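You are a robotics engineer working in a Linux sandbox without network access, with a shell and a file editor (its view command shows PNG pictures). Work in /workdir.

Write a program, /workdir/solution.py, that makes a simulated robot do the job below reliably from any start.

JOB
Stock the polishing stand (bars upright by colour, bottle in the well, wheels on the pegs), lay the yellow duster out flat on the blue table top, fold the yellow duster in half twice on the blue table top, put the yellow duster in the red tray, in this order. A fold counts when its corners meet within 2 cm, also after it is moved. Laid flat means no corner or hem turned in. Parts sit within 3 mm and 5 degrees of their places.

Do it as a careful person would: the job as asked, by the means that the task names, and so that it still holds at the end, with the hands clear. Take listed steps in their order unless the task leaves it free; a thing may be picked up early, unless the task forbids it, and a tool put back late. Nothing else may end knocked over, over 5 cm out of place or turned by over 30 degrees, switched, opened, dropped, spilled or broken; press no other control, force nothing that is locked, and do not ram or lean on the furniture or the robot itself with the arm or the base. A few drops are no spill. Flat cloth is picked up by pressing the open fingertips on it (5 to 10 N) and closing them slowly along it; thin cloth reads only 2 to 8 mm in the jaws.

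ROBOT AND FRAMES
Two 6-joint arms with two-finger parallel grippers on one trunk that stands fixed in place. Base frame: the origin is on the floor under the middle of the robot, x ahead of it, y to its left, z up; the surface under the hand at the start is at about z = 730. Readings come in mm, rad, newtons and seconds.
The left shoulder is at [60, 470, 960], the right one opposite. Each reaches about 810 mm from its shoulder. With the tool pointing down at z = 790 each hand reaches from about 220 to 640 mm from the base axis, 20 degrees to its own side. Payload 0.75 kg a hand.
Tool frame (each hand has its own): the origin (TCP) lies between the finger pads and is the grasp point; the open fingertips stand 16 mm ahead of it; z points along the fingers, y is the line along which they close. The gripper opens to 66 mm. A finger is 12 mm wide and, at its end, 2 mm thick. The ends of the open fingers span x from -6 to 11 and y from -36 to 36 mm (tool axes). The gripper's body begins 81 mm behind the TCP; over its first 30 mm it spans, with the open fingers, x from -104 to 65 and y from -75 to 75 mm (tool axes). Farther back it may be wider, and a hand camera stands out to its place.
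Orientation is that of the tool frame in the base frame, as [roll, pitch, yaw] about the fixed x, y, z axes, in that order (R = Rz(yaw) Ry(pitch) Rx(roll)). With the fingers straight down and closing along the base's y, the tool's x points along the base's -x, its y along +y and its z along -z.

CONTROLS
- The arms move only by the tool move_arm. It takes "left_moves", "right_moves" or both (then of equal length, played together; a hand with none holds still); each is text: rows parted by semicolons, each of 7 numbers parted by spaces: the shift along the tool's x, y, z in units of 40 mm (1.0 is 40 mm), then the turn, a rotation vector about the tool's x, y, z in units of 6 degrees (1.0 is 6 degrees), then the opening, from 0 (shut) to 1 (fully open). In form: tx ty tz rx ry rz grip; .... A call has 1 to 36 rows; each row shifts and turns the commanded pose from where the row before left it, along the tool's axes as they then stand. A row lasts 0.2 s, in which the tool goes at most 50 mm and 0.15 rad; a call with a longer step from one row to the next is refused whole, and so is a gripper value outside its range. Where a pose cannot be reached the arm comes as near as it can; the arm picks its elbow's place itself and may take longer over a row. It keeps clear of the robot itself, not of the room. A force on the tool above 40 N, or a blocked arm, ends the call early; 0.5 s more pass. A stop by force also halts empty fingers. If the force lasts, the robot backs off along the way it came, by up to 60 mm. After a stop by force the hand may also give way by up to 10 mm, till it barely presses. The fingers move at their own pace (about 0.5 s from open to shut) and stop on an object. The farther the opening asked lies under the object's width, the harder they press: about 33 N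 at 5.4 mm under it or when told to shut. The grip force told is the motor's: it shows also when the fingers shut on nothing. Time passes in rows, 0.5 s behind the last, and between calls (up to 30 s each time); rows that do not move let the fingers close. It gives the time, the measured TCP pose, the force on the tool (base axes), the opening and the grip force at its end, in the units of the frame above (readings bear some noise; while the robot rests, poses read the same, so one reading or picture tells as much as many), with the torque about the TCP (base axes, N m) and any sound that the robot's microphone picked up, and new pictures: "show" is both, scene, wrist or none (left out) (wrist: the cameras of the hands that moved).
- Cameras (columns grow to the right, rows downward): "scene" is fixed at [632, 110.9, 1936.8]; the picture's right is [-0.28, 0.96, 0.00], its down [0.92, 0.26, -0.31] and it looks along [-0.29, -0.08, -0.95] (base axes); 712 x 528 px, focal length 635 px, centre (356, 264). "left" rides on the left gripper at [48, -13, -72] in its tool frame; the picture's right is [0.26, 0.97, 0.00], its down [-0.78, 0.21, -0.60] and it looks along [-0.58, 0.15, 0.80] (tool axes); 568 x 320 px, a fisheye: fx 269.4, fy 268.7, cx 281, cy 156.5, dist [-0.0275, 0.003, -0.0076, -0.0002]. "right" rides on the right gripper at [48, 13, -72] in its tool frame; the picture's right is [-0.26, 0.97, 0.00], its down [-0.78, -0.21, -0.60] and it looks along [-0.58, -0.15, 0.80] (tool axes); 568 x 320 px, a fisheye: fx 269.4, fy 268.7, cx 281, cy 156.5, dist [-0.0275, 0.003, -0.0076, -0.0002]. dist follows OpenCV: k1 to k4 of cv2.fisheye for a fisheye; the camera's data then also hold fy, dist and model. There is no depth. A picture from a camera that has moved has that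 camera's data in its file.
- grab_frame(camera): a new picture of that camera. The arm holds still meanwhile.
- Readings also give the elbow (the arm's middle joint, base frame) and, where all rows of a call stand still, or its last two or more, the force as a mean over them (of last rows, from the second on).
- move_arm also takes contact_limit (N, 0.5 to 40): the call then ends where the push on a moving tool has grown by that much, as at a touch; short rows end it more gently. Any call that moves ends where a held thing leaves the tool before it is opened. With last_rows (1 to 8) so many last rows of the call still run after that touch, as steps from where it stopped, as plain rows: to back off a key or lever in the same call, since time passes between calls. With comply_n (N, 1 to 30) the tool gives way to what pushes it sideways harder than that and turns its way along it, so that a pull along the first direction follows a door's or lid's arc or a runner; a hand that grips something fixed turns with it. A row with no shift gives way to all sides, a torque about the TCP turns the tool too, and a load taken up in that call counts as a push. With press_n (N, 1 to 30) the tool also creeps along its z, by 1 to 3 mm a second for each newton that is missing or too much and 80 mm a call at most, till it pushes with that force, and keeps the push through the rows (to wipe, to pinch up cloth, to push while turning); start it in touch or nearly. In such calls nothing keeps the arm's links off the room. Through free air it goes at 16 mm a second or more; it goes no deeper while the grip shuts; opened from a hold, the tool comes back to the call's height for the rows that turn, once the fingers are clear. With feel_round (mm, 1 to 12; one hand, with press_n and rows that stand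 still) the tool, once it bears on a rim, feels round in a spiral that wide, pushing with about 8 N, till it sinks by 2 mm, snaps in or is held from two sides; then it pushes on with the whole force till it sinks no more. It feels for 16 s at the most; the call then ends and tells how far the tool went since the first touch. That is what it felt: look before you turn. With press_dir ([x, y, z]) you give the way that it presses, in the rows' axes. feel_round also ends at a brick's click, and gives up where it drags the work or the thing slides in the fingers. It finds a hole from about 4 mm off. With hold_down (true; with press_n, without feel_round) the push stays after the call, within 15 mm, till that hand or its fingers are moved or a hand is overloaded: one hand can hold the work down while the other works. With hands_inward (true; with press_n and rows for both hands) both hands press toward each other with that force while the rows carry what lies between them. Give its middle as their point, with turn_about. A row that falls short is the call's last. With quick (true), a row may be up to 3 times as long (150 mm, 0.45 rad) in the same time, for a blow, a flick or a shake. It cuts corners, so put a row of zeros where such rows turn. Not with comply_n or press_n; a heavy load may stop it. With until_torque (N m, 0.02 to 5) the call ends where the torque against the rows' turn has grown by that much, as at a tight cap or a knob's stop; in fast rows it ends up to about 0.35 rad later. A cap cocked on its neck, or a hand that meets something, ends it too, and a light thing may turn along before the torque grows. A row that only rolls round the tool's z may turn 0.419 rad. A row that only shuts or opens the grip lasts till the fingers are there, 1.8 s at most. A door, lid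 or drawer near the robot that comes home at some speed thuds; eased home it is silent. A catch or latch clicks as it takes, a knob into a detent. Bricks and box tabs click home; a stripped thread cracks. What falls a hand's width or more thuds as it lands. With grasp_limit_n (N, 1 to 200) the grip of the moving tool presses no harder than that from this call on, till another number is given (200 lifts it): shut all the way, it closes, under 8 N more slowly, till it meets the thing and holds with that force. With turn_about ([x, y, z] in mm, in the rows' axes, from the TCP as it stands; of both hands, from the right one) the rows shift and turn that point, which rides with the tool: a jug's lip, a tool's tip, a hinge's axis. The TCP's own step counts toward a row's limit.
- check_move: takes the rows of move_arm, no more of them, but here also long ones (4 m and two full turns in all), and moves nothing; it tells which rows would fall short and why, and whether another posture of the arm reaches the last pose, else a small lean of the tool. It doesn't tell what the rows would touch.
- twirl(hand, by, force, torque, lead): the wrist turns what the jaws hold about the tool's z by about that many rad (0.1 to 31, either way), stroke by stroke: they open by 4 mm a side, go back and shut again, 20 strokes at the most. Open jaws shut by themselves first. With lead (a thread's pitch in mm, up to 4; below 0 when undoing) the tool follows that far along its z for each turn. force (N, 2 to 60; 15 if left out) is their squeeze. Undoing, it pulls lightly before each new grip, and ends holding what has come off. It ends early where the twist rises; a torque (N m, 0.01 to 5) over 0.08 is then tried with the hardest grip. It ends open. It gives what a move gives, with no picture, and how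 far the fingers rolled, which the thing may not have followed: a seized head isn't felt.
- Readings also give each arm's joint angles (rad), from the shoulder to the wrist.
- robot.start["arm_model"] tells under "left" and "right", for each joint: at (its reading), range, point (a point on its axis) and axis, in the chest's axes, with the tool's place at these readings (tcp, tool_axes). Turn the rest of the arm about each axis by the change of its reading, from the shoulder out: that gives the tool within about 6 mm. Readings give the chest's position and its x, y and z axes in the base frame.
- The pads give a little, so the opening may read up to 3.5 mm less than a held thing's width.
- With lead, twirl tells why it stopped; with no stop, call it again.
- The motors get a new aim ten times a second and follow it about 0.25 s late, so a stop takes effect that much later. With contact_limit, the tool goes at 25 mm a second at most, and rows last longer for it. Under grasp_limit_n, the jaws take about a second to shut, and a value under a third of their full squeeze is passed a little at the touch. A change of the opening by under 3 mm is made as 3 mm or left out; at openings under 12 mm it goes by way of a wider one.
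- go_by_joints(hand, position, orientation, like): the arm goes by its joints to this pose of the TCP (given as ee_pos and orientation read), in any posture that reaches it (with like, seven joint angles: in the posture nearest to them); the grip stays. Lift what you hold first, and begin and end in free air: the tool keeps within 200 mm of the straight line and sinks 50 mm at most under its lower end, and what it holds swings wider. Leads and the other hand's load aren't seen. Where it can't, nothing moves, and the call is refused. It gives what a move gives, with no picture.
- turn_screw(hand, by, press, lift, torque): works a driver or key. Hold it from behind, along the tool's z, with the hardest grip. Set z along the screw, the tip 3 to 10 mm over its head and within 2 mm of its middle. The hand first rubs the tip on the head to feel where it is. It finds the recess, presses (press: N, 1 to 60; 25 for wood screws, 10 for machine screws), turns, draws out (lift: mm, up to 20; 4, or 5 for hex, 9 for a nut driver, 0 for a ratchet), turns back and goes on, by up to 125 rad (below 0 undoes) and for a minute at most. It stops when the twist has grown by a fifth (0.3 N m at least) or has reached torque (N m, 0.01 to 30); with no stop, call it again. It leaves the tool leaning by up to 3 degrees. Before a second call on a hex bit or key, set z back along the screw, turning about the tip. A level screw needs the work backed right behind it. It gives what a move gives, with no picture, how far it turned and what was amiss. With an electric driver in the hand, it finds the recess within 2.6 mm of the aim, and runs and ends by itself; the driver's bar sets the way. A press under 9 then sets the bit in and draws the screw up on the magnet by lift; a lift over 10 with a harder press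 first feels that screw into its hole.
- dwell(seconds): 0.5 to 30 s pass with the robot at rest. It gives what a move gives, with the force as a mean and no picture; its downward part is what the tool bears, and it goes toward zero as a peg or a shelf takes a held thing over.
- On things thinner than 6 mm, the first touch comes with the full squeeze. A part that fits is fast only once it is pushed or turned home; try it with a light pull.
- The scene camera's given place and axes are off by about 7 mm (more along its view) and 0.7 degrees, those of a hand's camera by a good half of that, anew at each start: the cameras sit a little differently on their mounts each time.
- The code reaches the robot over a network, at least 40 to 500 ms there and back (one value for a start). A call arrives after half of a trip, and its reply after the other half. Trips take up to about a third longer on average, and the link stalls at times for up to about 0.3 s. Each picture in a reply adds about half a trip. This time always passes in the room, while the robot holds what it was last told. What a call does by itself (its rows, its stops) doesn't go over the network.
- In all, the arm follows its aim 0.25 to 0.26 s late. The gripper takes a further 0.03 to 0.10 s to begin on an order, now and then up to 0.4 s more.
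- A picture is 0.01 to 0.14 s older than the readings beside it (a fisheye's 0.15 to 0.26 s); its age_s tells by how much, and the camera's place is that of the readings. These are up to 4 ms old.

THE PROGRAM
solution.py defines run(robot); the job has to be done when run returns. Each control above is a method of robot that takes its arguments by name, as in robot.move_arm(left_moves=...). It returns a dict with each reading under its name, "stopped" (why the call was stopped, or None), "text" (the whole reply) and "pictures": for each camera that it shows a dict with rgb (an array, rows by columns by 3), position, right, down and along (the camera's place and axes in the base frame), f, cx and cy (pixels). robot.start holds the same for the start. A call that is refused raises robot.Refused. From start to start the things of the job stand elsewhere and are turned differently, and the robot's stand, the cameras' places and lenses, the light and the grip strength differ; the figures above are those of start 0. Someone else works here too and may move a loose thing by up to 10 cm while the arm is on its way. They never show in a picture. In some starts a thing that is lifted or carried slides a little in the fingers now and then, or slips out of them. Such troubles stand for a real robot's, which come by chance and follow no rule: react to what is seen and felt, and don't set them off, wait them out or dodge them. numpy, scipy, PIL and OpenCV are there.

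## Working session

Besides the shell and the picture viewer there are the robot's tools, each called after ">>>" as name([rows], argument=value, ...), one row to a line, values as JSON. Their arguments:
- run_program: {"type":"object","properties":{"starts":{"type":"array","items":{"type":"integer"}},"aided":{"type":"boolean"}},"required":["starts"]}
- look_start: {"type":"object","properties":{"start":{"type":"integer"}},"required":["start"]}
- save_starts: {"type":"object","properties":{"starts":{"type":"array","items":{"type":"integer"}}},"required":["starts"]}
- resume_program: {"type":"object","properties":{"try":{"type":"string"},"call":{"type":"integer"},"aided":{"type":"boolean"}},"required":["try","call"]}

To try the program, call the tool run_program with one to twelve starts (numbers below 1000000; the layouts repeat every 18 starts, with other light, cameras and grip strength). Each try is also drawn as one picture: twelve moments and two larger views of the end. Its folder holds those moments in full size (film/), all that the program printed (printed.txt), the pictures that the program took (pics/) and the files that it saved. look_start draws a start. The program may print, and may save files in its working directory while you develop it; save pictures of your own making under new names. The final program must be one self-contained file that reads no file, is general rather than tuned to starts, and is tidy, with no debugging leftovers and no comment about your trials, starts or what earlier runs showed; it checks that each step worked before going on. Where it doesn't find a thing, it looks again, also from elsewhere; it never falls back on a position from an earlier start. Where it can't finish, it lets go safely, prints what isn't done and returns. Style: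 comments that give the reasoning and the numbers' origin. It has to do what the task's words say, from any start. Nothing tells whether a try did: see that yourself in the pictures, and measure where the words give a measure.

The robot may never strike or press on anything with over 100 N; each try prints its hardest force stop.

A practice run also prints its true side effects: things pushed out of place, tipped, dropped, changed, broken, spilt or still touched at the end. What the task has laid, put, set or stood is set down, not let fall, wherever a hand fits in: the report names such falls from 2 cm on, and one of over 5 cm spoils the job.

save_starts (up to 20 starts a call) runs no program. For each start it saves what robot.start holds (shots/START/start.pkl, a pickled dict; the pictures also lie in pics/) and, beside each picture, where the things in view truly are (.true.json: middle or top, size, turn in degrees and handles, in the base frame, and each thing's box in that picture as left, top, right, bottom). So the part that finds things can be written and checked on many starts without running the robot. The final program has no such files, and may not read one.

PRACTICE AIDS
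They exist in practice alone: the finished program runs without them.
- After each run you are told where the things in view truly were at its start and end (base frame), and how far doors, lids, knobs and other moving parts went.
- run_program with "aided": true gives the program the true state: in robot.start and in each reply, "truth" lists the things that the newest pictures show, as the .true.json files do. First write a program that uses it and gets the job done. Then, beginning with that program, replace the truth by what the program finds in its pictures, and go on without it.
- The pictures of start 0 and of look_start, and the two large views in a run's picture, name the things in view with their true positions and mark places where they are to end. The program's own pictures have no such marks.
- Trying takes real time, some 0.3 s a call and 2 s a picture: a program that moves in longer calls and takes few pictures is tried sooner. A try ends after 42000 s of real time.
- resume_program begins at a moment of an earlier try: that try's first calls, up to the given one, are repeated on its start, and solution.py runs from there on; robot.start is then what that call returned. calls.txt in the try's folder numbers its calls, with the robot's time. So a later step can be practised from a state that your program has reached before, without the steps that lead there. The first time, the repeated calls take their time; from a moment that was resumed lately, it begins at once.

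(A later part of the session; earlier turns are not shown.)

>>> resume_program(try="045_start0", call=280, aided=true)

```text
start 0: the program ran to its end; ended at 692 s after 15 calls; force stops 0; side effects: none; picture: runs/055_start0/film.png
truly, at the start (base frame, mm): compound bar middle [380.0, -221.0, 766.0], turned -118.0 degrees; compound bar middle [386.0, -277.0, 766.0], turned 44.0 degrees; compound bar middle [316.0, 28.0, 766.0], turned 109.0 degrees; felt wheel middle [332.0, -69.0, 739.0], turned 58.0 degrees; felt wheel middle [305.0, -216.0, 739.0], turned 76.0 degrees; felt wheel middle [303.0, -331.0, 739.0], turned 110.0 degrees; polish bottle middle [433.0, -381.0, 770.0], turned -48.0 degrees; yellow duster middle [505.0, 97.0, 750.0], its own corners [[527.0, 59.0, 731.0], [508.0, -37.0, 733.0], [458.0, 104.0, 799.0], [561.0, 197.0, 731.0]], 30% lying open; blue table top top [493.0, 80.0, 730.0], turned 90.0 degrees; red tray top [450.0, 375.0, 734.0], turned 90.0 degrees; red tray middle [450.0, 375.0, 742.0], turned -90.0 degrees
truly, at the end (base frame, mm): compound bar middle [562.0, -142.0, 774.0], turned -91.0 degrees; compound bar middle [563.0, -201.0, 774.0], turned 90.0 degrees; compound bar middle [563.0, -263.0, 774.0], turned 90.0 degrees; felt wheel middle [500.0, -146.0, 747.0], turned 20.0 degrees; felt wheel middle [500.0, -314.0, 747.0], turned 47.0 degrees; felt wheel middle [500.0, -230.0, 747.0], turned 88.0 degrees; polish bottle middle [561.0, -330.0, 778.0], turned -1.0 degrees; yellow duster middle [378.0, 47.0, 737.0], its own corners [[435.0, -57.0, 736.0], [446.0, -50.0, 739.0], [433.0, -36.0, 735.0], [448.0, 163.0, 739.0]], 35% lying open; blue table top top [493.0, 80.0, 730.0], turned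 90.0 degrees; red tray top [450.0, 375.0, 734.0], turned 90.0 degrees; brown spares box left lid wing middle [332.0, -685.0, 731.0], turned to 0.0 degrees (shut 90.0, open 0.0); white tray middle [192.0, 682.0, 740.0], turned 0.0 degrees; brown spares box lid middle [428.0, -688.0, 731.0], turned to 0.0 degrees (shut 90.0, open 0.0); brown spares box lid flap middle [428.0, -587.0, 731.0], turned to 0.0 degrees (shut 90.0, open 0.0); brown spares box left back ear middle [322.0, -795.0, 731.0], turned to 0.0 degrees (shut 90.0, open 0.0); clothes brush middle [202.0, 870.0, 778.0], turned 14.0 degrees
truly, parts that move: brown spares box left lid wing turns from 90 (shut) to 0 (open) degrees: 0 at the start, 0 to 0 on the way, 0 at the end; brown spares box lid turns from 90 (shut) to 0 (open) degrees: 0 at the start, 0 to 0 on the way, 0 at the end; brown spares box lid flap turns from 90 (shut) to 0 (open) degrees: 0 at the start, 0 to 0 on the way, 0 at the end; brown spares box left back ear turns from 90 (shut) to 0 (open) degrees: 0 at the start, 0 to 0 on the way, 0 at the end; brown spares box back wall turns from 90 (shut) to 0 (open) degrees: -0 at the start, -0 to -0 on the way, -0 at the end; brown spares box right lid wing turns from 90 (shut) to 0 (open) degrees: 0 at the start, 0 to 0 on the way, 0 at the end
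```

>>> resume_program(try="045_start0", call=280, aided=true)

```text
start 0: the program ran to its end; ended at 692 s after 15 calls; force stops 0; side effects: none; picture: runs/056_start0/film.png
truly, at the start (base frame, mm): compound bar middle [380.0, -221.0, 766.0], turned -118.0 degrees; compound bar middle [386.0, -277.0, 766.0], turned 44.0 degrees; compound bar middle [316.0, 28.0, 766.0], turned 109.0 degrees; felt wheel middle [332.0, -69.0, 739.0], turned 58.0 degrees; felt wheel middle [305.0, -216.0, 739.0], turned 76.0 degrees; felt wheel middle [303.0, -331.0, 739.0], turned 110.0 degrees; polish bottle middle [433.0, -381.0, 770.0], turned -48.0 degrees; yellow duster middle [505.0, 97.0, 750.0], its own corners [[527.0, 59.0, 731.0], [508.0, -37.0, 733.0], [458.0, 104.0, 799.0], [561.0, 197.0, 731.0]], 30% lying open; blue table top top [493.0, 80.0, 730.0], turned 90.0 degrees; red tray top [450.0, 375.0, 734.0], turned 90.0 degrees; red tray middle [450.0, 375.0, 742.0], turned -90.0 degrees
truly, at the end (base frame, mm): compound bar middle [562.0, -142.0, 774.0], turned -91.0 degrees; compound bar middle [563.0, -201.0, 774.0], turned 90.0 degrees; compound bar middle [563.0, -263.0, 774.0], turned 90.0 degrees; felt wheel middle [500.0, -146.0, 747.0], turned 20.0 degrees; felt wheel middle [500.0, -314.0, 747.0], turned 47.0 degrees; felt wheel middle [500.0, -230.0, 747.0], turned 88.0 degrees; polish bottle middle [561.0, -330.0, 778.0], turned -1.0 degrees; yellow duster middle [377.0, 47.0, 737.0], its own corners [[435.0, -57.0, 736.0], [446.0, -49.0, 739.0], [430.0, -37.0, 736.0], [444.0, 171.0, 742.0]], 35% lying open; blue table top top [493.0, 80.0, 730.0], turned 90.0 degrees; red tray top [450.0, 375.0, 734.0],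 turned 90.0 degrees; brown spares box left lid wing middle [332.0, -685.0, 731.0], turned to 0.0 degrees (shut 90.0, open 0.0); white tray middle [192.0, 682.0, 740.0], turned 0.0 degrees; brown spares box lid middle [428.0, -688.0, 731.0], turned to 0.0 degrees (shut 90.0, open 0.0); brown spares box lid flap middle [428.0, -587.0, 731.0], turned to 0.0 degrees (shut 90.0, open 0.0); brown spares box left back ear middle [322.0, -795.0, 731.0], turned to 0.0 degrees (shut 90.0, open 0.0); clothes brush middle [202.0, 870.0, 778.0], turned 14.0 degrees
truly, parts that move: brown spares box left lid wing turns from 90 (shut) to 0 (open) degrees: 0 at the start, 0 to 0 on the way, 0 at the end; brown spares box lid turns from 90 (shut) to 0 (open) degrees: 0 at the start, 0 to 0 on the way, 0 at the end; brown spares box lid flap turns from 90 (shut) to 0 (open) degrees: 0 at the start, 0 to 0 on the way, 0 at the end; brown spares box left back ear turns from 90 (shut) to 0 (open) degrees: 0 at the start, 0 to 0 on the way, 0 at the end; brown spares box back wall turns from 90 (shut) to 0 (open) degrees: -0 at the start, -0 to -0 on the way, -0 at the end; brown spares box right lid wing turns from 90 (shut) to 0 (open) degrees: 0 at the start, 0 to 0 on the way, 0 at the end
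```

>>> resume_program(try="045_start0", call=280, aided=true)

```text
start 0: the program ran to its end; ended at 674 s after 6 calls; force stops 0; side effects: none; picture: runs/057_start0/film.png
truly, at the start (base frame, mm): compound bar middle [380.0, -221.0, 766.0], turned -118.0 degrees; compound bar middle [386.0, -277.0, 766.0], turned 44.0 degrees; compound bar middle [316.0, 28.0, 766.0], turned 109.0 degrees; felt wheel middle [332.0, -69.0, 739.0], turned 58.0 degrees; felt wheel middle [305.0, -216.0, 739.0], turned 76.0 degrees; felt wheel middle [303.0, -331.0, 739.0], turned 110.0 degrees; polish bottle middle [433.0, -381.0, 770.0], turned -48.0 degrees; yellow duster middle [505.0, 97.0, 750.0], its own corners [[527.0, 59.0, 731.0], [508.0, -37.0, 733.0], [458.0, 104.0, 799.0], [561.0, 197.0, 731.0]], 30% lying open; blue table top top [493.0, 80.0, 730.0], turned 90.0 degrees; red tray top [450.0, 375.0, 734.0], turned 90.0 degrees; red tray middle [450.0, 375.0, 742.0], turned -90.0 degrees
truly, at the end (base frame, mm): compound bar middle [562.0, -142.0, 774.0], turned -91.0 degrees; compound bar middle [563.0, -201.0, 774.0], turned 90.0 degrees; compound bar middle [563.0, -263.0, 774.0], turned 90.0 degrees; felt wheel middle [500.0, -146.0, 747.0], turned 20.0 degrees; felt wheel middle [500.0, -314.0, 747.0], turned 47.0 degrees; felt wheel middle [500.0, -230.0, 747.0], turned 88.0 degrees; polish bottle middle [561.0, -330.0, 778.0], turned -1.0 degrees; yellow duster middle [371.0, 90.0, 734.0], its own corners [[435.0, -57.0, 736.0], [446.0, -50.0, 740.0], [431.0, 243.0, 736.0], [438.0, 231.0, 731.0]], 51% lying open; blue table top top [493.0, 80.0, 730.0], turned 90.0 degrees; red tray top [450.0, 375.0, 734.0], turned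 90.0 degrees; brown spares box left lid wing middle [332.0, -685.0, 731.0], turned to 0.0 degrees (shut 90.0, open 0.0); brown spares box lid middle [428.0, -688.0, 731.0], turned to 0.0 degrees (shut 90.0, open 0.0); brown spares box lid flap middle [428.0, -587.0, 731.0], turned to 0.0 degrees (shut 90.0, open 0.0); brown spares box left back ear middle [322.0, -795.0, 731.0], turned to 0.0 degrees (shut 90.0, open 0.0); brown spares box back wall middle [428.0, -795.0, 731.0], turned to -0.0 degrees (shut 90.0, open 0.0); brown spares box right lid wing middle [524.0, -685.0, 731.0], turned to 0.0 degrees (shut 90.0, open 0.0)
truly, parts that move: brown spares box left lid wing turns from 90 (shut) to 0 (open) degrees: 0 at the start, 0 to 0 on the way, 0 at the end; brown spares box lid turns from 90 (shut) to 0 (open) degrees: 0 at the start, 0 to 0 on the way, 0 at the end; brown spares box lid flap turns from 90 (shut) to 0 (open) degrees: 0 at the start, 0 to 0 on the way, 0 at the end; brown spares box left back ear turns from 90 (shut) to 0 (open) degrees: 0 at the start, 0 to 0 on the way, 0 at the end; brown spares box back wall turns from 90 (shut) to 0 (open) degrees: -0 at the start, -0 to -0 on the way, -0 at the end; brown spares box right lid wing turns from 90 (shut) to 0 (open) degrees: 0 at the start, 0 to 0 on the way, 0 at the end
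```

```bash
cd /workdir && dev/fl.sh 055 056 057 | grep -v "start \[\|ends"; python3 dev/sv.py 6 1.6 055:tag=pinched,fold2 056:tag=pinched,fold2 057:tag=pinched,fold2
```

```text
== 055_start0
280 JOB fold2s(w,cloth,40,6,9,top=95)
286 left w 2.60
287 pinched! [[435,-57,6],[446,-50,9],[432,223,17],[438,221,1]]  top 27.00 open 0.48
289 hung! [[435,-57,6],[446,-50,10],[429,103,100],[433,233,1]]  top 101.00 open 0.44
291 laid [[435,-57,6],[446,-50,10],[434,-33,21],[447,166,8]]  top 33.00 open 0.35
291 tips [375.5 -19.7 742.2]
295 fold2 [[435,-57,6],[446,-50,9],[433,-36,5],[448,163,9]]  top 32.00 open 0.35
295 GAPS {(1,0): 13,(2,0): 21,(2,1): 19} 
== 056_start0
280 JOB fold2s(w,cloth,40,6,16,top=95)
286 left w 1.60
287 pinched! [[435,-57,6],[446,-50,9],[427,230,11],[437,222,1]]  top 25.00 open 0.48
289 hung! [[435,-57,6],[446,-49,10],[427,107,97],[433,233,1]]  top 101.00 open 0.45
291 laid [[435,-57,6],[446,-50,10],[430,-36,14],[445,169,11]]  top 33.00 open 0.35
291 tips [374.7 -20.1 742.9]
295 fold2 [[435,-57,6],[446,-49,9],[430,-37,6],[444,171,12]]  top 33.00 open 0.35
295 GAPS {(1,0): 14,(2,0): 21,(2,1): 20} 
== 057_start0
280 JOB fold2s(w,cloth,40,6,9,22,side=-1,top=95)
286 left w 0.00
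286 Traceback (most recent call last):
 exec(job,globals(),dict(w=w,cloth=cloth))
 scoop(w,arm,end,-across,span,out,tilt,tilt2,still); cloth_truth(w,'pinched!')
 w.stroke(arm,path,widths,force); note('pinched',arm.name,arm.pose.p - first.p,arm.force,arm.width); w.check_hold(arm)
 raise Lost
<run_path>.Lost
```

View /workdir/v/a.png

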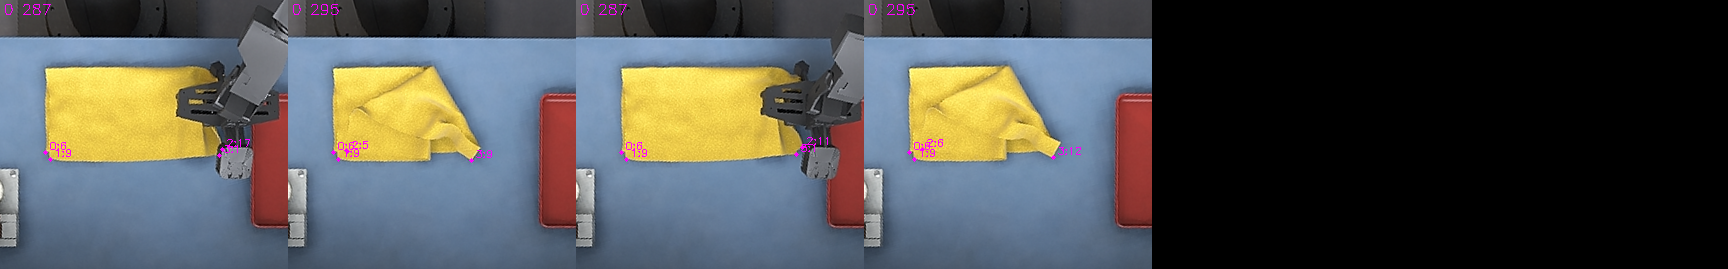

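```bash
cd /workdir && grep -h "pressed\|pinched \|STOP\|TEXT" runs/05[0-7]*/out.txt | cut -c1-200; cat > dev/queue.txt <<'E'
fold2s(w,cloth,52,6,4,top=95,extra=0)
fold2s(w,cloth,64,6,3,top=90,extra=0)
E
```

```text
[285 670s 12w] pressed left [370.9 222.2 732.4] [ 1.6 -0.5  2.4] [-1.3  1.1 11.9] heading 0.82 lean 0.00
[286 672s 20w] pinched left [  5.4 -17.9   2.6] [-4.5  5.2  7.5] 4.80
[285 670s 12w] pressed left [370.6 224.6 732.5] [ 1.4 -0.1  2.5] [-3.2  2.3 11.6] heading 0.82 lean 0.00
[286 672s 22w] pinched left [ 1.1 -1.8  2.7] [-3.3  1.6  9.4] 2.20
[285 670s 12w] pressed left [370.4 232.8 732.9] [ 1.4 -0.9  2.9] [-3.6  2.5 11. ] heading 0.82 lean 0.00
[286 672s 20w] pinched left [  5.1 -11.5   3. ] [-5.6  5.4  9.6] 1.90
[285 671s 13w] pressed left [375.4 -46.9 733.2] [ 2.3 -3.1  3.2] [-5.1  9.2  9.6] heading 0.82 lean 12.00
[286 674s 20w] pinched left [1.6 5.5 3.2] [  4.1 -10.9   5.9] 3.50
[285 672s 14w] pressed right [314.1  94.6 736.7] [1.4 3.8 6.7] [-3.1 -7.   8.1] heading 90.82 lean 24.00
[286 674s 22w] pinched right [12.5  7.4  6.7] [-6.4 -8.2  9.5] 2.90
[290 684s 73w] pressed left [433.4  90.2 735.1] [ 2.  -1.9  5.1] [-5.6  4.5  9.8] heading -89.18 lean 24.00
[291 686s 84w] pinched left [-7.6 -4.5  5.3] [ 5.4 -1.8  6.9] 2.70
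[285 670s 9w] pressed left [370.  223.9 734.2] [ 0.8 -1.2  1.1] [-7.4  5.6 14.8] heading 0.82 lean 9.00
[286 672s 16w] pinched left [  6.6 -18.6  -0.3] [-5.7  5.3 10.8] 2.60
[285 670s 8w] pressed left [369.6 224.9 737.2] [ 0.4 -0.5  1.7] [-6.2  4.8 12.3] heading 0.82 lean 16.00
[286 672s 14w] pinched left [  5.4 -19.2  -2.3] [-5.   4.8 11.5] 1.60
[285 672s 7w] pressed left [365.5 -30.8 776.5] [-7.3 13.8 43.3] [ 1.4 -3.5  0.5] heading -0.13 lean 14.96
[286 674s 9w] pinched left [-22.4  61.1  52.6] [  6.3 -15.   -3.6] 0.00
```

>>> resume_program(try="045_start0", call=280, aided=true)

```text
start 0: the program ran to its end; ended at 693 s after 15 calls; force stops 0; side effects: none; picture: runs/058_start0/film.png
truly, at the start (base frame, mm): compound bar middle [380.0, -221.0, 766.0], turned -118.0 degrees; compound bar middle [386.0, -277.0, 766.0], turned 44.0 degrees; compound bar middle [316.0, 28.0, 766.0], turned 109.0 degrees; felt wheel middle [332.0, -69.0, 739.0], turned 58.0 degrees; felt wheel middle [305.0, -216.0, 739.0], turned 76.0 degrees; felt wheel middle [303.0, -331.0, 739.0], turned 110.0 degrees; polish bottle middle [433.0, -381.0, 770.0], turned -48.0 degrees; yellow duster middle [505.0, 97.0, 750.0], its own corners [[527.0, 59.0, 731.0], [508.0, -37.0, 733.0], [458.0, 104.0, 799.0], [561.0, 197.0, 731.0]], 30% lying open; blue table top top [493.0, 80.0, 730.0], turned 90.0 degrees; red tray top [450.0, 375.0, 734.0], turned 90.0 degrees; red tray middle [450.0, 375.0, 742.0], turned -90.0 degrees
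truly, at the end (base frame, mm): compound bar middle [562.0, -142.0, 774.0], turned -91.0 degrees; compound bar middle [563.0, -201.0, 774.0], turned 90.0 degrees; compound bar middle [563.0, -263.0, 774.0], turned 90.0 degrees; felt wheel middle [500.0, -146.0, 747.0], turned 20.0 degrees; felt wheel middle [500.0, -314.0, 747.0], turned 47.0 degrees; felt wheel middle [500.0, -230.0, 747.0], turned 88.0 degrees; polish bottle middle [561.0, -330.0, 778.0], turned -1.0 degrees; yellow duster middle [375.0, 43.0, 738.0], its own corners [[435.0, -57.0, 737.0], [447.0, -49.0, 740.0], [420.0, -48.0, 738.0], [449.0, 142.0, 731.0]], 34% lying open; blue table top top [493.0, 80.0, 730.0], turned 90.0 degrees; red tray top [450.0, 375.0, 734.0], turned 90.0 degrees; brown spares box left lid wing middle [332.0, -685.0, 731.0], turned to 0.0 degrees (shut 90.0, open 0.0); white tray middle [192.0, 682.0, 740.0], turned 0.0 degrees; brown spares box lid middle [428.0, -688.0, 731.0], turned to 0.0 degrees (shut 90.0, open 0.0); brown spares box lid flap middle [428.0, -587.0, 731.0], turned to 0.0 degrees (shut 90.0, open 0.0); brown spares box left back ear middle [322.0, -795.0, 731.0], turned to 0.0 degrees (shut 90.0, open 0.0); clothes brush middle [202.0, 870.0, 778.0], turned 14.0 degrees
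truly, parts that move: brown spares box left lid wing turns from 90 (shut) to 0 (open) degrees: 0 at the start, 0 to 0 on the way, 0 at the end; brown spares box lid turns from 90 (shut) to 0 (open) degrees: 0 at the start, 0 to 0 on the way, 0 at the end; brown spares box lid flap turns from 90 (shut) to 0 (open) degrees: 0 at the start, 0 to 0 on the way, 0 at the end; brown spares box left back ear turns from 90 (shut) to 0 (open) degrees: 0 at the start, 0 to 0 on the way, 0 at the end; brown spares box back wall turns from 90 (shut) to 0 (open) degrees: -0 at the start, -0 to -0 on the way, -0 at the end; brown spares box right lid wing turns from 90 (shut) to 0 (open) degrees: 0 at the start, 0 to 0 on the way, 0 at the end
```

>>> resume_program(try="045_start0", call=280, aided=true)

```text
start 0: the program ran to its end; ended at 693 s after 15 calls; force stops 0; side effects: none; picture: runs/059_start0/film.png
truly, at the start (base frame, mm): compound bar middle [380.0, -221.0, 766.0], turned -118.0 degrees; compound bar middle [386.0, -277.0, 766.0], turned 44.0 degrees; compound bar middle [316.0, 28.0, 766.0], turned 109.0 degrees; felt wheel middle [332.0, -69.0, 739.0], turned 58.0 degrees; felt wheel middle [305.0, -216.0, 739.0], turned 76.0 degrees; felt wheel middle [303.0, -331.0, 739.0], turned 110.0 degrees; polish bottle middle [433.0, -381.0, 770.0], turned -48.0 degrees; yellow duster middle [505.0, 97.0, 750.0], its own corners [[527.0, 59.0, 731.0], [508.0, -37.0, 733.0], [458.0, 104.0, 799.0], [561.0, 197.0, 731.0]], 30% lying open; blue table top top [493.0, 80.0, 730.0], turned 90.0 degrees; red tray top [450.0, 375.0, 734.0], turned 90.0 degrees; red tray middle [450.0, 375.0, 742.0], turned -90.0 degrees
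truly, at the end (base frame, mm): compound bar middle [562.0, -142.0, 774.0], turned -91.0 degrees; compound bar middle [563.0, -201.0, 774.0], turned 90.0 degrees; compound bar middle [563.0, -263.0, 774.0], turned 90.0 degrees; felt wheel middle [500.0, -146.0, 747.0], turned 20.0 degrees; felt wheel middle [500.0, -314.0, 747.0], turned 47.0 degrees; felt wheel middle [500.0, -230.0, 747.0], turned 88.0 degrees; polish bottle middle [561.0, -330.0, 778.0], turned -1.0 degrees; yellow duster middle [374.0, 20.0, 736.0], its own corners [[436.0, -59.0, 736.0], [449.0, -51.0, 738.0], [441.0, -50.0, 738.0], [446.0, -23.0, 747.0]], 28% lying open; blue table top top [493.0, 80.0, 730.0], turned 90.0 degrees; red tray top [450.0, 375.0, 734.0], turned 90.0 degrees; brown spares box left lid wing middle [332.0, -685.0, 731.0], turned to 0.0 degrees (shut 90.0, open 0.0); white tray middle [192.0, 682.0, 740.0], turned 0.0 degrees; brown spares box lid middle [428.0, -688.0, 731.0], turned to 0.0 degrees (shut 90.0, open 0.0); brown spares box lid flap middle [428.0, -587.0, 731.0], turned to 0.0 degrees (shut 90.0, open 0.0); brown spares box left back ear middle [322.0, -795.0, 731.0], turned to 0.0 degrees (shut 90.0, open 0.0); clothes brush middle [202.0, 870.0, 778.0], turned 14.0 degrees
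truly, parts that move: brown spares box left lid wing turns from 90 (shut) to 0 (open) degrees: 0 at the start, 0 to 0 on the way, 0 at the end; brown spares box lid turns from 90 (shut) to 0 (open) degrees: 0 at the start, 0 to 0 on the way, 0 at the end; brown spares box lid flap turns from 90 (shut) to 0 (open) degrees: 0 at the start, 0 to 0 on the way, 0 at the end; brown spares box left back ear turns from 90 (shut) to 0 (open) degrees: 0 at the start, 0 to 0 on the way, 0 at the end; brown spares box back wall turns from 90 (shut) to 0 (open) degrees: -0 at the start, -0 to -0 on the way, -0 at the end; brown spares box right lid wing turns from 90 (shut) to 0 (open) degrees: 0 at the start, 0 to 0 on the way, 0 at the end
```

```bash
cd /workdir && dev/fl.sh 058 059 | grep -v "start \[\|ends"; grep -h "pressed\|pinched " runs/05[89]*/out.txt | cut -c1-200; python3 dev/sv.py 4 1.4 058:tag=pinched,fold2 059:tag=pinched,fold2
```

```text
== 058_start0
280 JOB fold2s(w,cloth,52,6,4,top=95,extra=0)
286 left w 10.10
287 pinched! [[435,-57,7],[447,-49,9],[417,230,6],[430,222,1]]  top 35.00 open 0.47
289 hung! [[435,-57,7],[447,-49,10],[424,93,112],[394,223,2]]  top 112.00 open 0.41
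291 laid [[435,-57,7],[447,-49,10],[425,-23,39],[449,141,1]]  top 44.00 open 0.34
291 tips [374.5 -11.3 742.3]
295 fold2 [[435,-57,7],[447,-49,10],[420,-48,8],[449,142,1]]  top 38.00 open 0.34
295 GAPS {(1,0): 14,(2,0): 17,(2,1): 27} 
== 059_start0
280 JOB fold2s(w,cloth,64,6,3,top=90,extra=0)
286 left w 4.20
287 pinched! [[435,-58,7],[446,-50,9],[417,221,1],[429,216,1]]  top 39.00 open 0.46
289 hung! [[435,-58,7],[446,-50,10],[413,127,86],[418,127,81]]  top 120.00 open 0.32
291 laid [[436,-59,7],[448,-51,10],[424,33,16],[431,31,8]]  top 51.00 open 0.28
291 tips [375.1 0.8 742.9]
295 fold2 [[436,-59,6],[449,-51,8],[441,-50,8],[446,-23,17]]  top 30.00 open 0.28
295 GAPS {(1,0): 15,(2,0): 10,(2,1): 8,(3,0): 37,(3,1): 28,(3,2): 27} 
[285 670s 11w] pressed left [370.4 217.3 732.8] [ 1.1 -1.4  1. ] [-7.   5.6 15.1] heading 0.82 lean 4.00
[286 673s 20w] pinched left [  6.  -23.2   0.4] [-5.2  5.6  9.2] 10.10
[285 670s 11w] pressed left [367.9 211.6 732.5] [-1.2 -1.2  0.8] [-4.7  3.8 11.9] heading 0.82 lean 3.00
[286 673s 22w] pinched left [  4.8 -27.7   0.6] [-5.   5.7  9.1] 4.20
```

View /workdir/v/a.png

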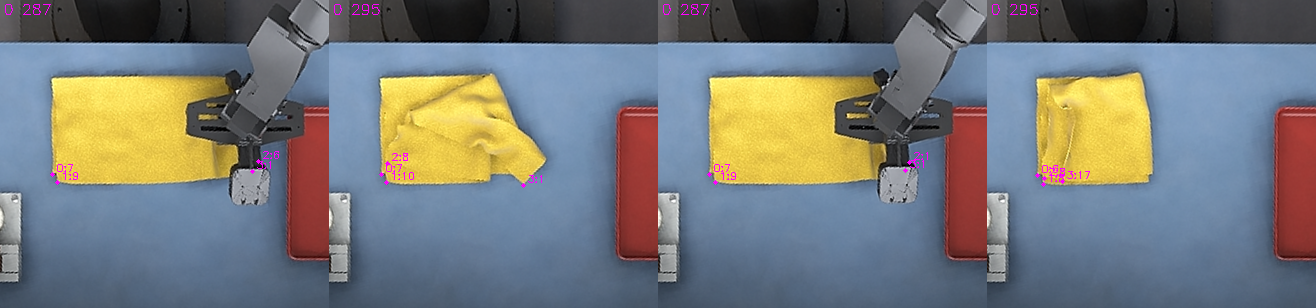

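```bash
cd /workdir; dev/fl.sh 045_start0 045_start7 045_start12 042_start16 021_start4 2>/dev/null | cut -c1-140 | head -70; grep -h "CLOTH\|pinched " runs/021_start4/out.txt | cut -c1-170 | head -20
```

```text
== 045_start0
260 FLAT
265 left w 3.50
270 right w 3.00
271 pinched! [[282,-83,1],[537,-56,6],[508,236,4],[267,214,2]]  top 24.00 open 0.86
273 hung! [[520,-53,1],[548,-42,7],[529,244,20],[524,225,3]]  top 146.00 open 0.12
275 laid [[435,-57,6],[446,-50,10],[428,243,5],[436,232,1]]  top 30.00 open 0.48
280 fold_across [[435,-57,6],[446,-50,10],[431,243,6],[438,231,1]]  top 27.00 open 0.51
280 GAPS {(1,0): 13,(3,2): 14} 
288 left w 1.90
289 pinched! [[434,-64,7],[446,-43,7],[435,224,5],[442,215,1]]  top 28.00 open 0.47
291 hung! [[376,-92,6],[432,-26,1],[438,48,16],[322,113,1]]  top 150.00 open 0.25
293 laid [[333,-40,6],[465,67,10],[447,70,1],[333,133,1]]  top 38.00 open 0.34
297 fold_along [[333,-40,6],[466,67,11],[447,69,1],[333,133,1]]  top 38.00 open 0.35
297 GAPS {(2,1): 19} 
307 left w 7.80
308 pinched! [[336,-32,6],[472,80,16],[455,73,1],[339,141,1]]  top 34.00 open 0.33
310 hung! [[395,117,6],[507,275,89],[495,291,58],[381,269,1]]  top 193.00 open 0.22
315 into_tray [[394,159,7],[533,360,9],[501,318,5],[381,269,1]]  top 38.00 open 0.37
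315 GAPS {(2,1): 53} 
== 045_start7
 cloth = w.spread(13); note('FLAT')
 raise Failed("the duster is not laid out flat")
<run_path>.Failed: the duster is not laid out flat

== 045_start12
 cloth = w.spread(13); note('FLAT')
 raise Failed("the duster is not laid out flat")
<run_path>.Failed: the duster is not laid out flat

== 042_start16
== 021_start4
[241 0s 133w] start CLOTH [[539, -41, 6], [250, -35, 6], [251, 248, 18], [540, 253, 1]] sides [289, 283, 290, 294] top 18.00 open 0.98
[246 516s 162w] pinched left [ 3.5 -2.5  2.2] [-3.   2.2  9.4] 2.60
[251 532s 208w] pinched right [ 4.2  3.8 -0.2] [2.5 2.  8.8] 3.00
[252 532s 209w] pinched! CLOTH [[527, -43, 4], [268, -33, 5], [273, 256, 17], [528, 251, 1]] sides [259, 289, 256, 294] top 18.00 open 0.88
[254 537s 224w] hung! CLOTH [[493, -36, 18], [472, -32, 19], [471, 256, 24], [483, 251, 21]] sides [21, 288, 13, 287] top 167.00 open 0.11
[256 542s 238w] laid CLOTH [[421, -47, 9], [419, -39, 3], [424, 253, 1], [430, 247, 1]] sides [10, 292, 8, 294] top 34.00 open 0.49
[260 552s 248w] fold1 CLOTH [[422, -47, 9], [419, -39, 3], [424, 253, 1], [431, 247, 1]] sides [10, 292, 9, 294] top 17.00 open 0.50
[265 568s 286w] pinched left [ 1.4 -4.   3.3] [-2.8  3.6  8.7] 3.70
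[266 568s 288w] pinched! CLOTH [[424, -36, 10], [423, -31, 3], [455, 216, 1], [460, 208, 1]] sides [9, 249, 9, 247] top 41.00 open 0.45
[268 572s 304w] hung! CLOTH [[438, 45, 24], [430, 51, 23], [431, 50, 30], [425, 73, 31]] sides [10, 7, 24, 32] top 169.00 open 0.09
[270 578s 318w] laid CLOTH [[444, 104, 9], [436, 106, 4], [435, 114, 3], [441, 126, 1]] sides [10, 8, 14, 24] top 44.00 open 0.25
[274 585s 328w] fold2 CLOTH [[445, 103, 8], [437, 106, 3], [436, 113, 2], [442, 126, 1]] sides [10, 7, 14, 24] top 43.00 open 0.26
```

```bash
cd /workdir
python3 - <<'E'
s=open('dev/main_k1.py').read()
a=s.index("def scoop"); b=s.index("def run(robot):")
s=s[:a]+'''def scoop(w, arm, edge, inward, span, out, tilts, still=0.9, force=PRESS, widths=None):
    inw = np.r_[inward, 0]; tilts = np.atleast_1d(tilts)
    def pose(level, inner, width, t):
        R = rot(t * DEG * np.cross(-UP, inw)) @ level.R; y = R[:, 1] * np.sign(R[:, 1] @ inw); return Pose(inner - width / 2 * y - R @ PINCH, R)
    pin = at(edge + (span - out) * inward, 3)
    options = sorted(w.pinch_options(arm, edge + (span / 2 - out) * inward, left_of(inward), (0,), span), key=lambda o: o[0])
    level = next(p for _, p in options if min(arm.room(hovering(pose(p, pin, span, t), h)) for t in tilts for h in (0, 75)) > 0.02)
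    first = pose(level, pin, span, tilts[0])
    w.touch(arm, first, span, force); off = arm.pose.p - first.p
    if widths is None: widths = np.r_[np.linspace(span, 13, int(span / 6) - 1)[1:], 0, 0]
    ts = np.interp(np.arange(1, len(widths) + 1), np.linspace(0, len(widths), len(tilts)), tilts)
    path = [pose(level, pin - (1 - still) / 2 * (span - k) * inw, k, t).moved(off) for k, t in zip(widths, ts)]
    w.stroke(arm, path, widths, force); note('pinched', arm.name, arm.pose.p - first.p, arm.force, arm.width); w.check_hold(arm)
def fold2s(w, cloth, span=64, out=6., tilts=3., t=50., still=0.9, dx=0., top=90., side=-1, low=16., x=0., widths=None, free=(24, 0, 0)):
    arm = w.left; middle, ahead, size = cloth.frame(); across = side * left_of(ahead)
    middle, length = cloth.chord(middle + dx * ahead, across, 25)
    end, goal = middle + length / 2 * across, middle - (length / 2 - t) * across + x * ahead
    note('ends', end, goal)
    scoop(w, arm, end, -across, span, out, tilts, still, widths=widths); cloth_truth(w, 'pinched!')
    start = tips(arm)[:2]; hd = angle_of(ahead)
    arc = lambda parts: [at(start + p * (goal - start), h) for p, h in parts]
    w.carry(arm, arc([(0.06, 0.3 * top), (0.25, 0.8 * top), (0.5, top), (0.75, 0.8 * top), (0.94, 0.4 * top), (1, low)]), hd, 15); cloth_truth(w, 'laid'); note('tips', tips(arm))
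    width, forward, rise = free; here = arm.pose; parts = np.linspace(0, 1, 5)[1:]
    w.play({arm: [here.moved(np.r_[-across * forward * p, rise * p]) for p in parts]}, {arm: np.maximum(13, width * parts)})
    w.go(arm, hovering(arm.pose, FLIGHT), speed=15); w.release()
    cloth, c = report(w, 'fold2'); note('GAPS', gaps(c), cloth.frame()); return cloth
'''+s[b:]
open('dev/main_k1.py','w').write(s)
E
grep -n "def hovering" -A4 src/*.py; grep -n "def viewpoint" -A22 src/*.py; ./b.sh main_k1; cat > dev/queue.txt <<'E'
[peek(w,w.left,p,yaw,0) for p,yaw in (((420,-50),-60),((420,-50),0),((420,235),-60),((420,235),0))]; w.park(); fold2s(w,cloth,64,6,3,t=55,free=(60,25,0))
fold2s(w,cloth,64,6,3,t=55,dx=30,free=(24,30,25))
fold2s(w,cloth,46,6,(4,4,-15,-30,-25,-10,0),t=38,still=1,top=100,widths=[40,37,34,31,28,25,22,19,16,13,0,0],free=(50,25,10))
E
```

```text
src/50_stock.py:34:def hovering(tool, height):
src/50_stock.py-35-    """The tool drawn back along the fingers till their tips are so high over the table."""
src/50_stock.py-36-    tips = tool((TIP_X, 0, TIP))[2] - TABLE_Z
src/50_stock.py-37-    return tool.backed(max(0.0, height - tips) / -tool.R[2, 2])
src/50_stock.py-38-
src/30_world.py:250:    def viewpoint(self, arm, target, yaw, lean, lowest=150.0):
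src/30_world.py-251-        """The nearest pose in reach whose camera has `target` in the free part of its picture."""
src/30_world.py-252-        R = hand_turn(yaw, lean)
src/30_world.py-253-        sight = R @ unit(np.array([-0.4, -0.08 * np.sign(self.given[arm.name].p[1]), 0.92]))
src/30_world.py-254-        for distance in range(150, 560, 20):
src/30_world.py-255-            pose = Pose(target - distance * sight - R @ self.given[arm.name].p, R)
src/30_world.py-256-            if (pose.p[2] > TABLE_Z + lowest and arm.room(pose) > 0.03 and pose.p[0] > PLATFORM_X + 60
src/30_world.py-257-                    and pose.p[0] < self.table.p[0] + TABLE_HALF[0] - 150):
src/30_world.py-258-                return pose
src/30_world.py-259-        return None
src/30_world.py-260-
src/30_world.py-261-    def calibrate(self):
src/30_world.py-262-        self.park()
src/30_world.py-263-        if not any(self.find_table_and_stand(self.look()) for _ in range(3)):
src/30_world.py-264-            raise Failed("the stand and the table were not found")
src/30_world.py-265-        # Views of the stand that differ in heading and lean separate the joints' errors;
src/30_world.py-266-        # views along the table's edges carry the fit into the rest of the left arm's work space.
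src/30_world.py-267-        plans = {self.right: [(0, 0), (50, 10), (-45, 0), (80, 25), (10, -20), (25, 30)],
src/30_world.py-268-                 self.left: [(-55, 20), (-85, 30), (-30, 35), (-110, 20), (-65, 40)]}
src/30_world.py-269-        for arm, turns in plans.items():
src/30_world.py-270-            views, seen = [], 0
src/30_world.py-271-            for yaw, lean in turns:
src/30_world.py-272-                pose = self.viewpoint(arm, self.stand.p, yaw * DEG, lean * DEG)
```

>>> resume_program(try="045_start0", call=280, aided=true)

```text
start 0: the program ran to its end; ended at 708 s after 20 calls; force stops 0; side effects: none; picture: runs/060_start0/film.png
truly, at the start (base frame, mm): compound bar middle [380.0, -221.0, 766.0], turned -118.0 degrees; compound bar middle [386.0, -277.0, 766.0], turned 44.0 degrees; compound bar middle [316.0, 28.0, 766.0], turned 109.0 degrees; felt wheel middle [332.0, -69.0, 739.0], turned 58.0 degrees; felt wheel middle [305.0, -216.0, 739.0], turned 76.0 degrees; felt wheel middle [303.0, -331.0, 739.0], turned 110.0 degrees; polish bottle middle [433.0, -381.0, 770.0], turned -48.0 degrees; yellow duster middle [505.0, 97.0, 750.0], its own corners [[527.0, 59.0, 731.0], [508.0, -37.0, 733.0], [458.0, 104.0, 799.0], [561.0, 197.0, 731.0]], 30% lying open; blue table top top [493.0, 80.0, 730.0], turned 90.0 degrees; red tray top [450.0, 375.0, 734.0], turned 90.0 degrees; red tray middle [450.0, 375.0, 742.0], turned -90.0 degrees
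truly, at the end (base frame, mm): compound bar middle [562.0, -142.0, 774.0], turned -91.0 degrees; compound bar middle [563.0, -201.0, 774.0], turned 90.0 degrees; compound bar middle [563.0, -263.0, 774.0], turned 90.0 degrees; felt wheel middle [500.0, -146.0, 747.0], turned 20.0 degrees; felt wheel middle [500.0, -314.0, 747.0], turned 47.0 degrees; felt wheel middle [500.0, -230.0, 747.0], turned 88.0 degrees; polish bottle middle [561.0, -330.0, 778.0], turned -1.0 degrees; yellow duster middle [372.0, 171.0, 738.0], its own corners [[416.0, 188.0, 766.0], [440.0, 233.0, 735.0], [437.0, 255.0, 735.0], [443.0, 247.0, 731.0]], 26% lying open; blue table top top [493.0, 80.0, 730.0], turned 90.0 degrees; red tray top [450.0, 375.0, 734.0], turned 90.0 degrees; brown spares box left lid wing middle [332.0, -685.0, 731.0], turned to 0.0 degrees (shut 90.0, open 0.0); white tray middle [192.0, 682.0, 740.0], turned 0.0 degrees; brown spares box lid middle [428.0, -688.0, 731.0], turned to 0.0 degrees (shut 90.0, open 0.0); brown spares box lid flap middle [428.0, -587.0, 731.0], turned to 0.0 degrees (shut 90.0, open 0.0); brown spares box left back ear middle [322.0, -795.0, 731.0], turned to 0.0 degrees (shut 90.0, open 0.0); brown spares box back wall middle [428.0, -795.0, 731.0], turned to -0.0 degrees (shut 90.0, open 0.0)
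truly, parts that move: brown spares box left lid wing turns from 90 (shut) to 0 (open) degrees: 0 at the start, 0 to 0 on the way, 0 at the end; brown spares box lid turns from 90 (shut) to 0 (open) degrees: 0 at the start, 0 to 0 on the way, 0 at the end; brown spares box lid flap turns from 90 (shut) to 0 (open) degrees: 0 at the start, 0 to 0 on the way, 0 at the end; brown spares box left back ear turns from 90 (shut) to 0 (open) degrees: 0 at the start, 0 to 0 on the way, 0 at the end; brown spares box back wall turns from 90 (shut) to 0 (open) degrees: -0 at the start, -0 to -0 on the way, -0 at the end; brown spares box right lid wing turns from 90 (shut) to 0 (open) degrees: 0 at the start, 0 to 0 on the way, 0 at the end
```

>>> resume_program(try="045_start0", call=280, aided=true)

```text
start 0: the program ran to its end; ended at 690 s after 13 calls; force stops 0; side effects: none; picture: runs/061_start0/film.png
truly, at the start (base frame, mm): compound bar middle [380.0, -221.0, 766.0], turned -118.0 degrees; compound bar middle [386.0, -277.0, 766.0], turned 44.0 degrees; compound bar middle [316.0, 28.0, 766.0], turned 109.0 degrees; felt wheel middle [332.0, -69.0, 739.0], turned 58.0 degrees; felt wheel middle [305.0, -216.0, 739.0], turned 76.0 degrees; felt wheel middle [303.0, -331.0, 739.0], turned 110.0 degrees; polish bottle middle [433.0, -381.0, 770.0], turned -48.0 degrees; yellow duster middle [505.0, 97.0, 750.0], its own corners [[527.0, 59.0, 731.0], [508.0, -37.0, 733.0], [458.0, 104.0, 799.0], [561.0, 197.0, 731.0]], 30% lying open; blue table top top [493.0, 80.0, 730.0], turned 90.0 degrees; red tray top [450.0, 375.0, 734.0], turned 90.0 degrees; red tray middle [450.0, 375.0, 742.0], turned -90.0 degrees
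truly, at the end (base frame, mm): compound bar middle [562.0, -142.0, 774.0], turned -91.0 degrees; compound bar middle [563.0, -201.0, 774.0], turned 90.0 degrees; compound bar middle [563.0, -263.0, 774.0], turned 90.0 degrees; felt wheel middle [500.0, -146.0, 747.0], turned 20.0 degrees; felt wheel middle [500.0, -314.0, 747.0], turned 47.0 degrees; felt wheel middle [500.0, -230.0, 747.0], turned 88.0 degrees; polish bottle middle [561.0, -330.0, 778.0], turned -1.0 degrees; yellow duster middle [372.0, 168.0, 738.0], its own corners [[415.0, 226.0, 752.0], [428.0, 251.0, 736.0], [434.0, 247.0, 734.0], [437.0, 241.0, 731.0]], 25% lying open; blue table top top [493.0, 80.0, 730.0], turned 90.0 degrees; red tray top [450.0, 375.0, 734.0], turned 90.0 degrees; brown spares box left lid wing middle [332.0, -685.0, 731.0], turned to 0.0 degrees (shut 90.0, open 0.0); white tray middle [192.0, 682.0, 740.0], turned 0.0 degrees; brown spares box lid middle [428.0, -688.0, 731.0], turned to 0.0 degrees (shut 90.0, open 0.0); brown spares box lid flap middle [428.0, -587.0, 731.0], turned to 0.0 degrees (shut 90.0, open 0.0); brown spares box left back ear middle [322.0, -795.0, 731.0], turned to 0.0 degrees (shut 90.0, open 0.0); clothes brush middle [202.0, 870.0, 778.0], turned 14.0 degrees
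truly, parts that move: brown spares box left lid wing turns from 90 (shut) to 0 (open) degrees: 0 at the start, 0 to 0 on the way, 0 at the end; brown spares box lid turns from 90 (shut) to 0 (open) degrees: 0 at the start, 0 to 0 on the way, 0 at the end; brown spares box lid flap turns from 90 (shut) to 0 (open) degrees: 0 at the start, 0 to 0 on the way, 0 at the end; brown spares box left back ear turns from 90 (shut) to 0 (open) degrees: 0 at the start, 0 to 0 on the way, 0 at the end; brown spares box back wall turns from 90 (shut) to 0 (open) degrees: -0 at the start, -0 to -0 on the way, -0 at the end; brown spares box right lid wing turns from 90 (shut) to 0 (open) degrees: 0 at the start, 0 to 0 on the way, 0 at the end
```

>>> resume_program(try="045_start0", call=280, aided=true)

```text
start 0: the program ran to its end; ended at 692 s after 13 calls; force stops 0; side effects: none; picture: runs/062_start0/film.png
truly, at the start (base frame, mm): compound bar middle [380.0, -221.0, 766.0], turned -118.0 degrees; compound bar middle [386.0, -277.0, 766.0], turned 44.0 degrees; compound bar middle [316.0, 28.0, 766.0], turned 109.0 degrees; felt wheel middle [332.0, -69.0, 739.0], turned 58.0 degrees; felt wheel middle [305.0, -216.0, 739.0], turned 76.0 degrees; felt wheel middle [303.0, -331.0, 739.0], turned 110.0 degrees; polish bottle middle [433.0, -381.0, 770.0], turned -48.0 degrees; yellow duster middle [505.0, 97.0, 750.0], its own corners [[527.0, 59.0, 731.0], [508.0, -37.0, 733.0], [458.0, 104.0, 799.0], [561.0, 197.0, 731.0]], 30% lying open; blue table top top [493.0, 80.0, 730.0], turned 90.0 degrees; red tray top [450.0, 375.0, 734.0], turned 90.0 degrees; red tray middle [450.0, 375.0, 742.0], turned -90.0 degrees
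truly, at the end (base frame, mm): compound bar middle [562.0, -142.0, 774.0], turned -91.0 degrees; compound bar middle [563.0, -201.0, 774.0], turned 90.0 degrees; compound bar middle [563.0, -263.0, 774.0], turned 90.0 degrees; felt wheel middle [500.0, -146.0, 747.0], turned 20.0 degrees; felt wheel middle [500.0, -314.0, 747.0], turned 47.0 degrees; felt wheel middle [500.0, -230.0, 747.0], turned 88.0 degrees; polish bottle middle [561.0, -330.0, 778.0], turned -1.0 degrees; yellow duster middle [368.0, 155.0, 737.0], its own corners [[413.0, 232.0, 741.0], [437.0, 223.0, 733.0], [433.0, 223.0, 733.0], [438.0, 214.0, 731.0]], 26% lying open; blue table top top [493.0, 80.0, 730.0], turned 90.0 degrees; red tray top [450.0, 375.0, 734.0], turned 90.0 degrees; brown spares box left lid wing middle [332.0, -685.0, 731.0], turned to 0.0 degrees (shut 90.0, open 0.0); white tray middle [192.0, 682.0, 740.0], turned 0.0 degrees; brown spares box lid middle [428.0, -688.0, 731.0], turned to 0.0 degrees (shut 90.0, open 0.0); brown spares box lid flap middle [428.0, -587.0, 731.0], turned to 0.0 degrees (shut 90.0, open 0.0); brown spares box left back ear middle [322.0, -795.0, 731.0], turned to 0.0 degrees (shut 90.0, open 0.0); clothes brush middle [202.0, 870.0, 778.0], turned 14.0 degrees
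truly, parts that move: brown spares box left lid wing turns from 90 (shut) to 0 (open) degrees: 0 at the start, 0 to 0 on the way, 0 at the end; brown spares box lid turns from 90 (shut) to 0 (open) degrees: 0 at the start, 0 to 0 on the way, 0 at the end; brown spares box lid flap turns from 90 (shut) to 0 (open) degrees: 0 at the start, 0 to 0 on the way, 0 at the end; brown spares box left back ear turns from 90 (shut) to 0 (open) degrees: 0 at the start, 0 to 0 on the way, 0 at the end; brown spares box back wall turns from 90 (shut) to 0 (open) degrees: -0 at the start, -0 to -0 on the way, -0 at the end; brown spares box right lid wing turns from 90 (shut) to 0 (open) degrees: 0 at the start, 0 to 0 on the way, 0 at the end
```

```bash
cd /workdir && dev/fl.sh 060 061 062 | grep -v "start \[\|ends"; ls runs/060*/v*; python3 dev/sv.py 4 1.1 060:all 061:tag=fold2 062:tag=pinched,fold2
```

```text
== 060_start0
280 JOB [peek(w,w.left,p,yaw,0) for p,yaw in (((420,-50),-60),((420,-50),0),((420,235),-60),((420,235),0))]; w.park(); fold2s(w,cl
293 left w 3.50
294 pinched! [[408,-56,18],[429,-54,11],[432,231,5],[438,222,1]]  top 30.00 open 0.46
296 laid [[408,160,12],[436,177,28],[435,259,5],[442,250,1]]  top 55.00 open 0.25
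296 tips [368.6 191.9 733.2]
300 fold2 [[416,188,36],[440,233,5],[437,255,5],[443,247,1]]  top 36.00 open 0.26
300 GAPS {(1,0): 51,(2,0): 70,(2,1): 22,(3,0): 65,(3,1): 14,(3,2): 10} 
== 061_start0
280 JOB fold2s(w,cloth,64,6,3,t=55,dx=30,free=(24,30,25))
286 left w 3.40
287 pinched! [[428,-24,7],[435,-39,29],[438,225,5],[441,219,1]]  top 35.00 open 0.45
289 laid [[417,191,4],[441,189,12],[439,239,4],[442,233,1]]  top 43.00 open 0.25
289 tips [398.3 194.1 734.1]
293 fold2 [[415,226,22],[428,251,6],[434,247,4],[437,241,1]]  top 49.00 open 0.25
293 GAPS {(1,0): 28,(2,0): 28,(2,1): 7,(3,0): 27,(3,1): 13,(3,2): 7} 
== 062_start0
280 JOB fold2s(w,cloth,46,6,(4,4,-15,-30,-25,-10,0),t=38,still=1,top=100,widths=[40,37,34,31,28,25,22,19,16,13,0,0],free=(50,25,10
286 left w 3.00
287 pinched! [[424,-62,17],[433,-60,25],[432,223,5],[438,214,1]]  top 29.00 open 0.46
289 laid [[403,189,42],[418,197,35],[433,224,4],[438,215,1]]  top 42.00 open 0.24
289 tips [365.1 207.3 741.3]
293 fold2 [[413,232,11],[437,223,3],[433,223,3],[438,214,1]]  top 27.00 open 0.26
293 GAPS {(1,0): 26,(2,0): 22,(2,1): 4,(3,0): 31,(3,1): 9,(3,2): 10} 
runs/060_start0/v281.pkl
runs/060_start0/v283.pkl
runs/060_start0/v285.pkl
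runs/060_start0/v287.pkl
runs/060_start0/v294.pkl
runs/060_start0/v296.pkl
runs/060_start0/v300.pkl
```

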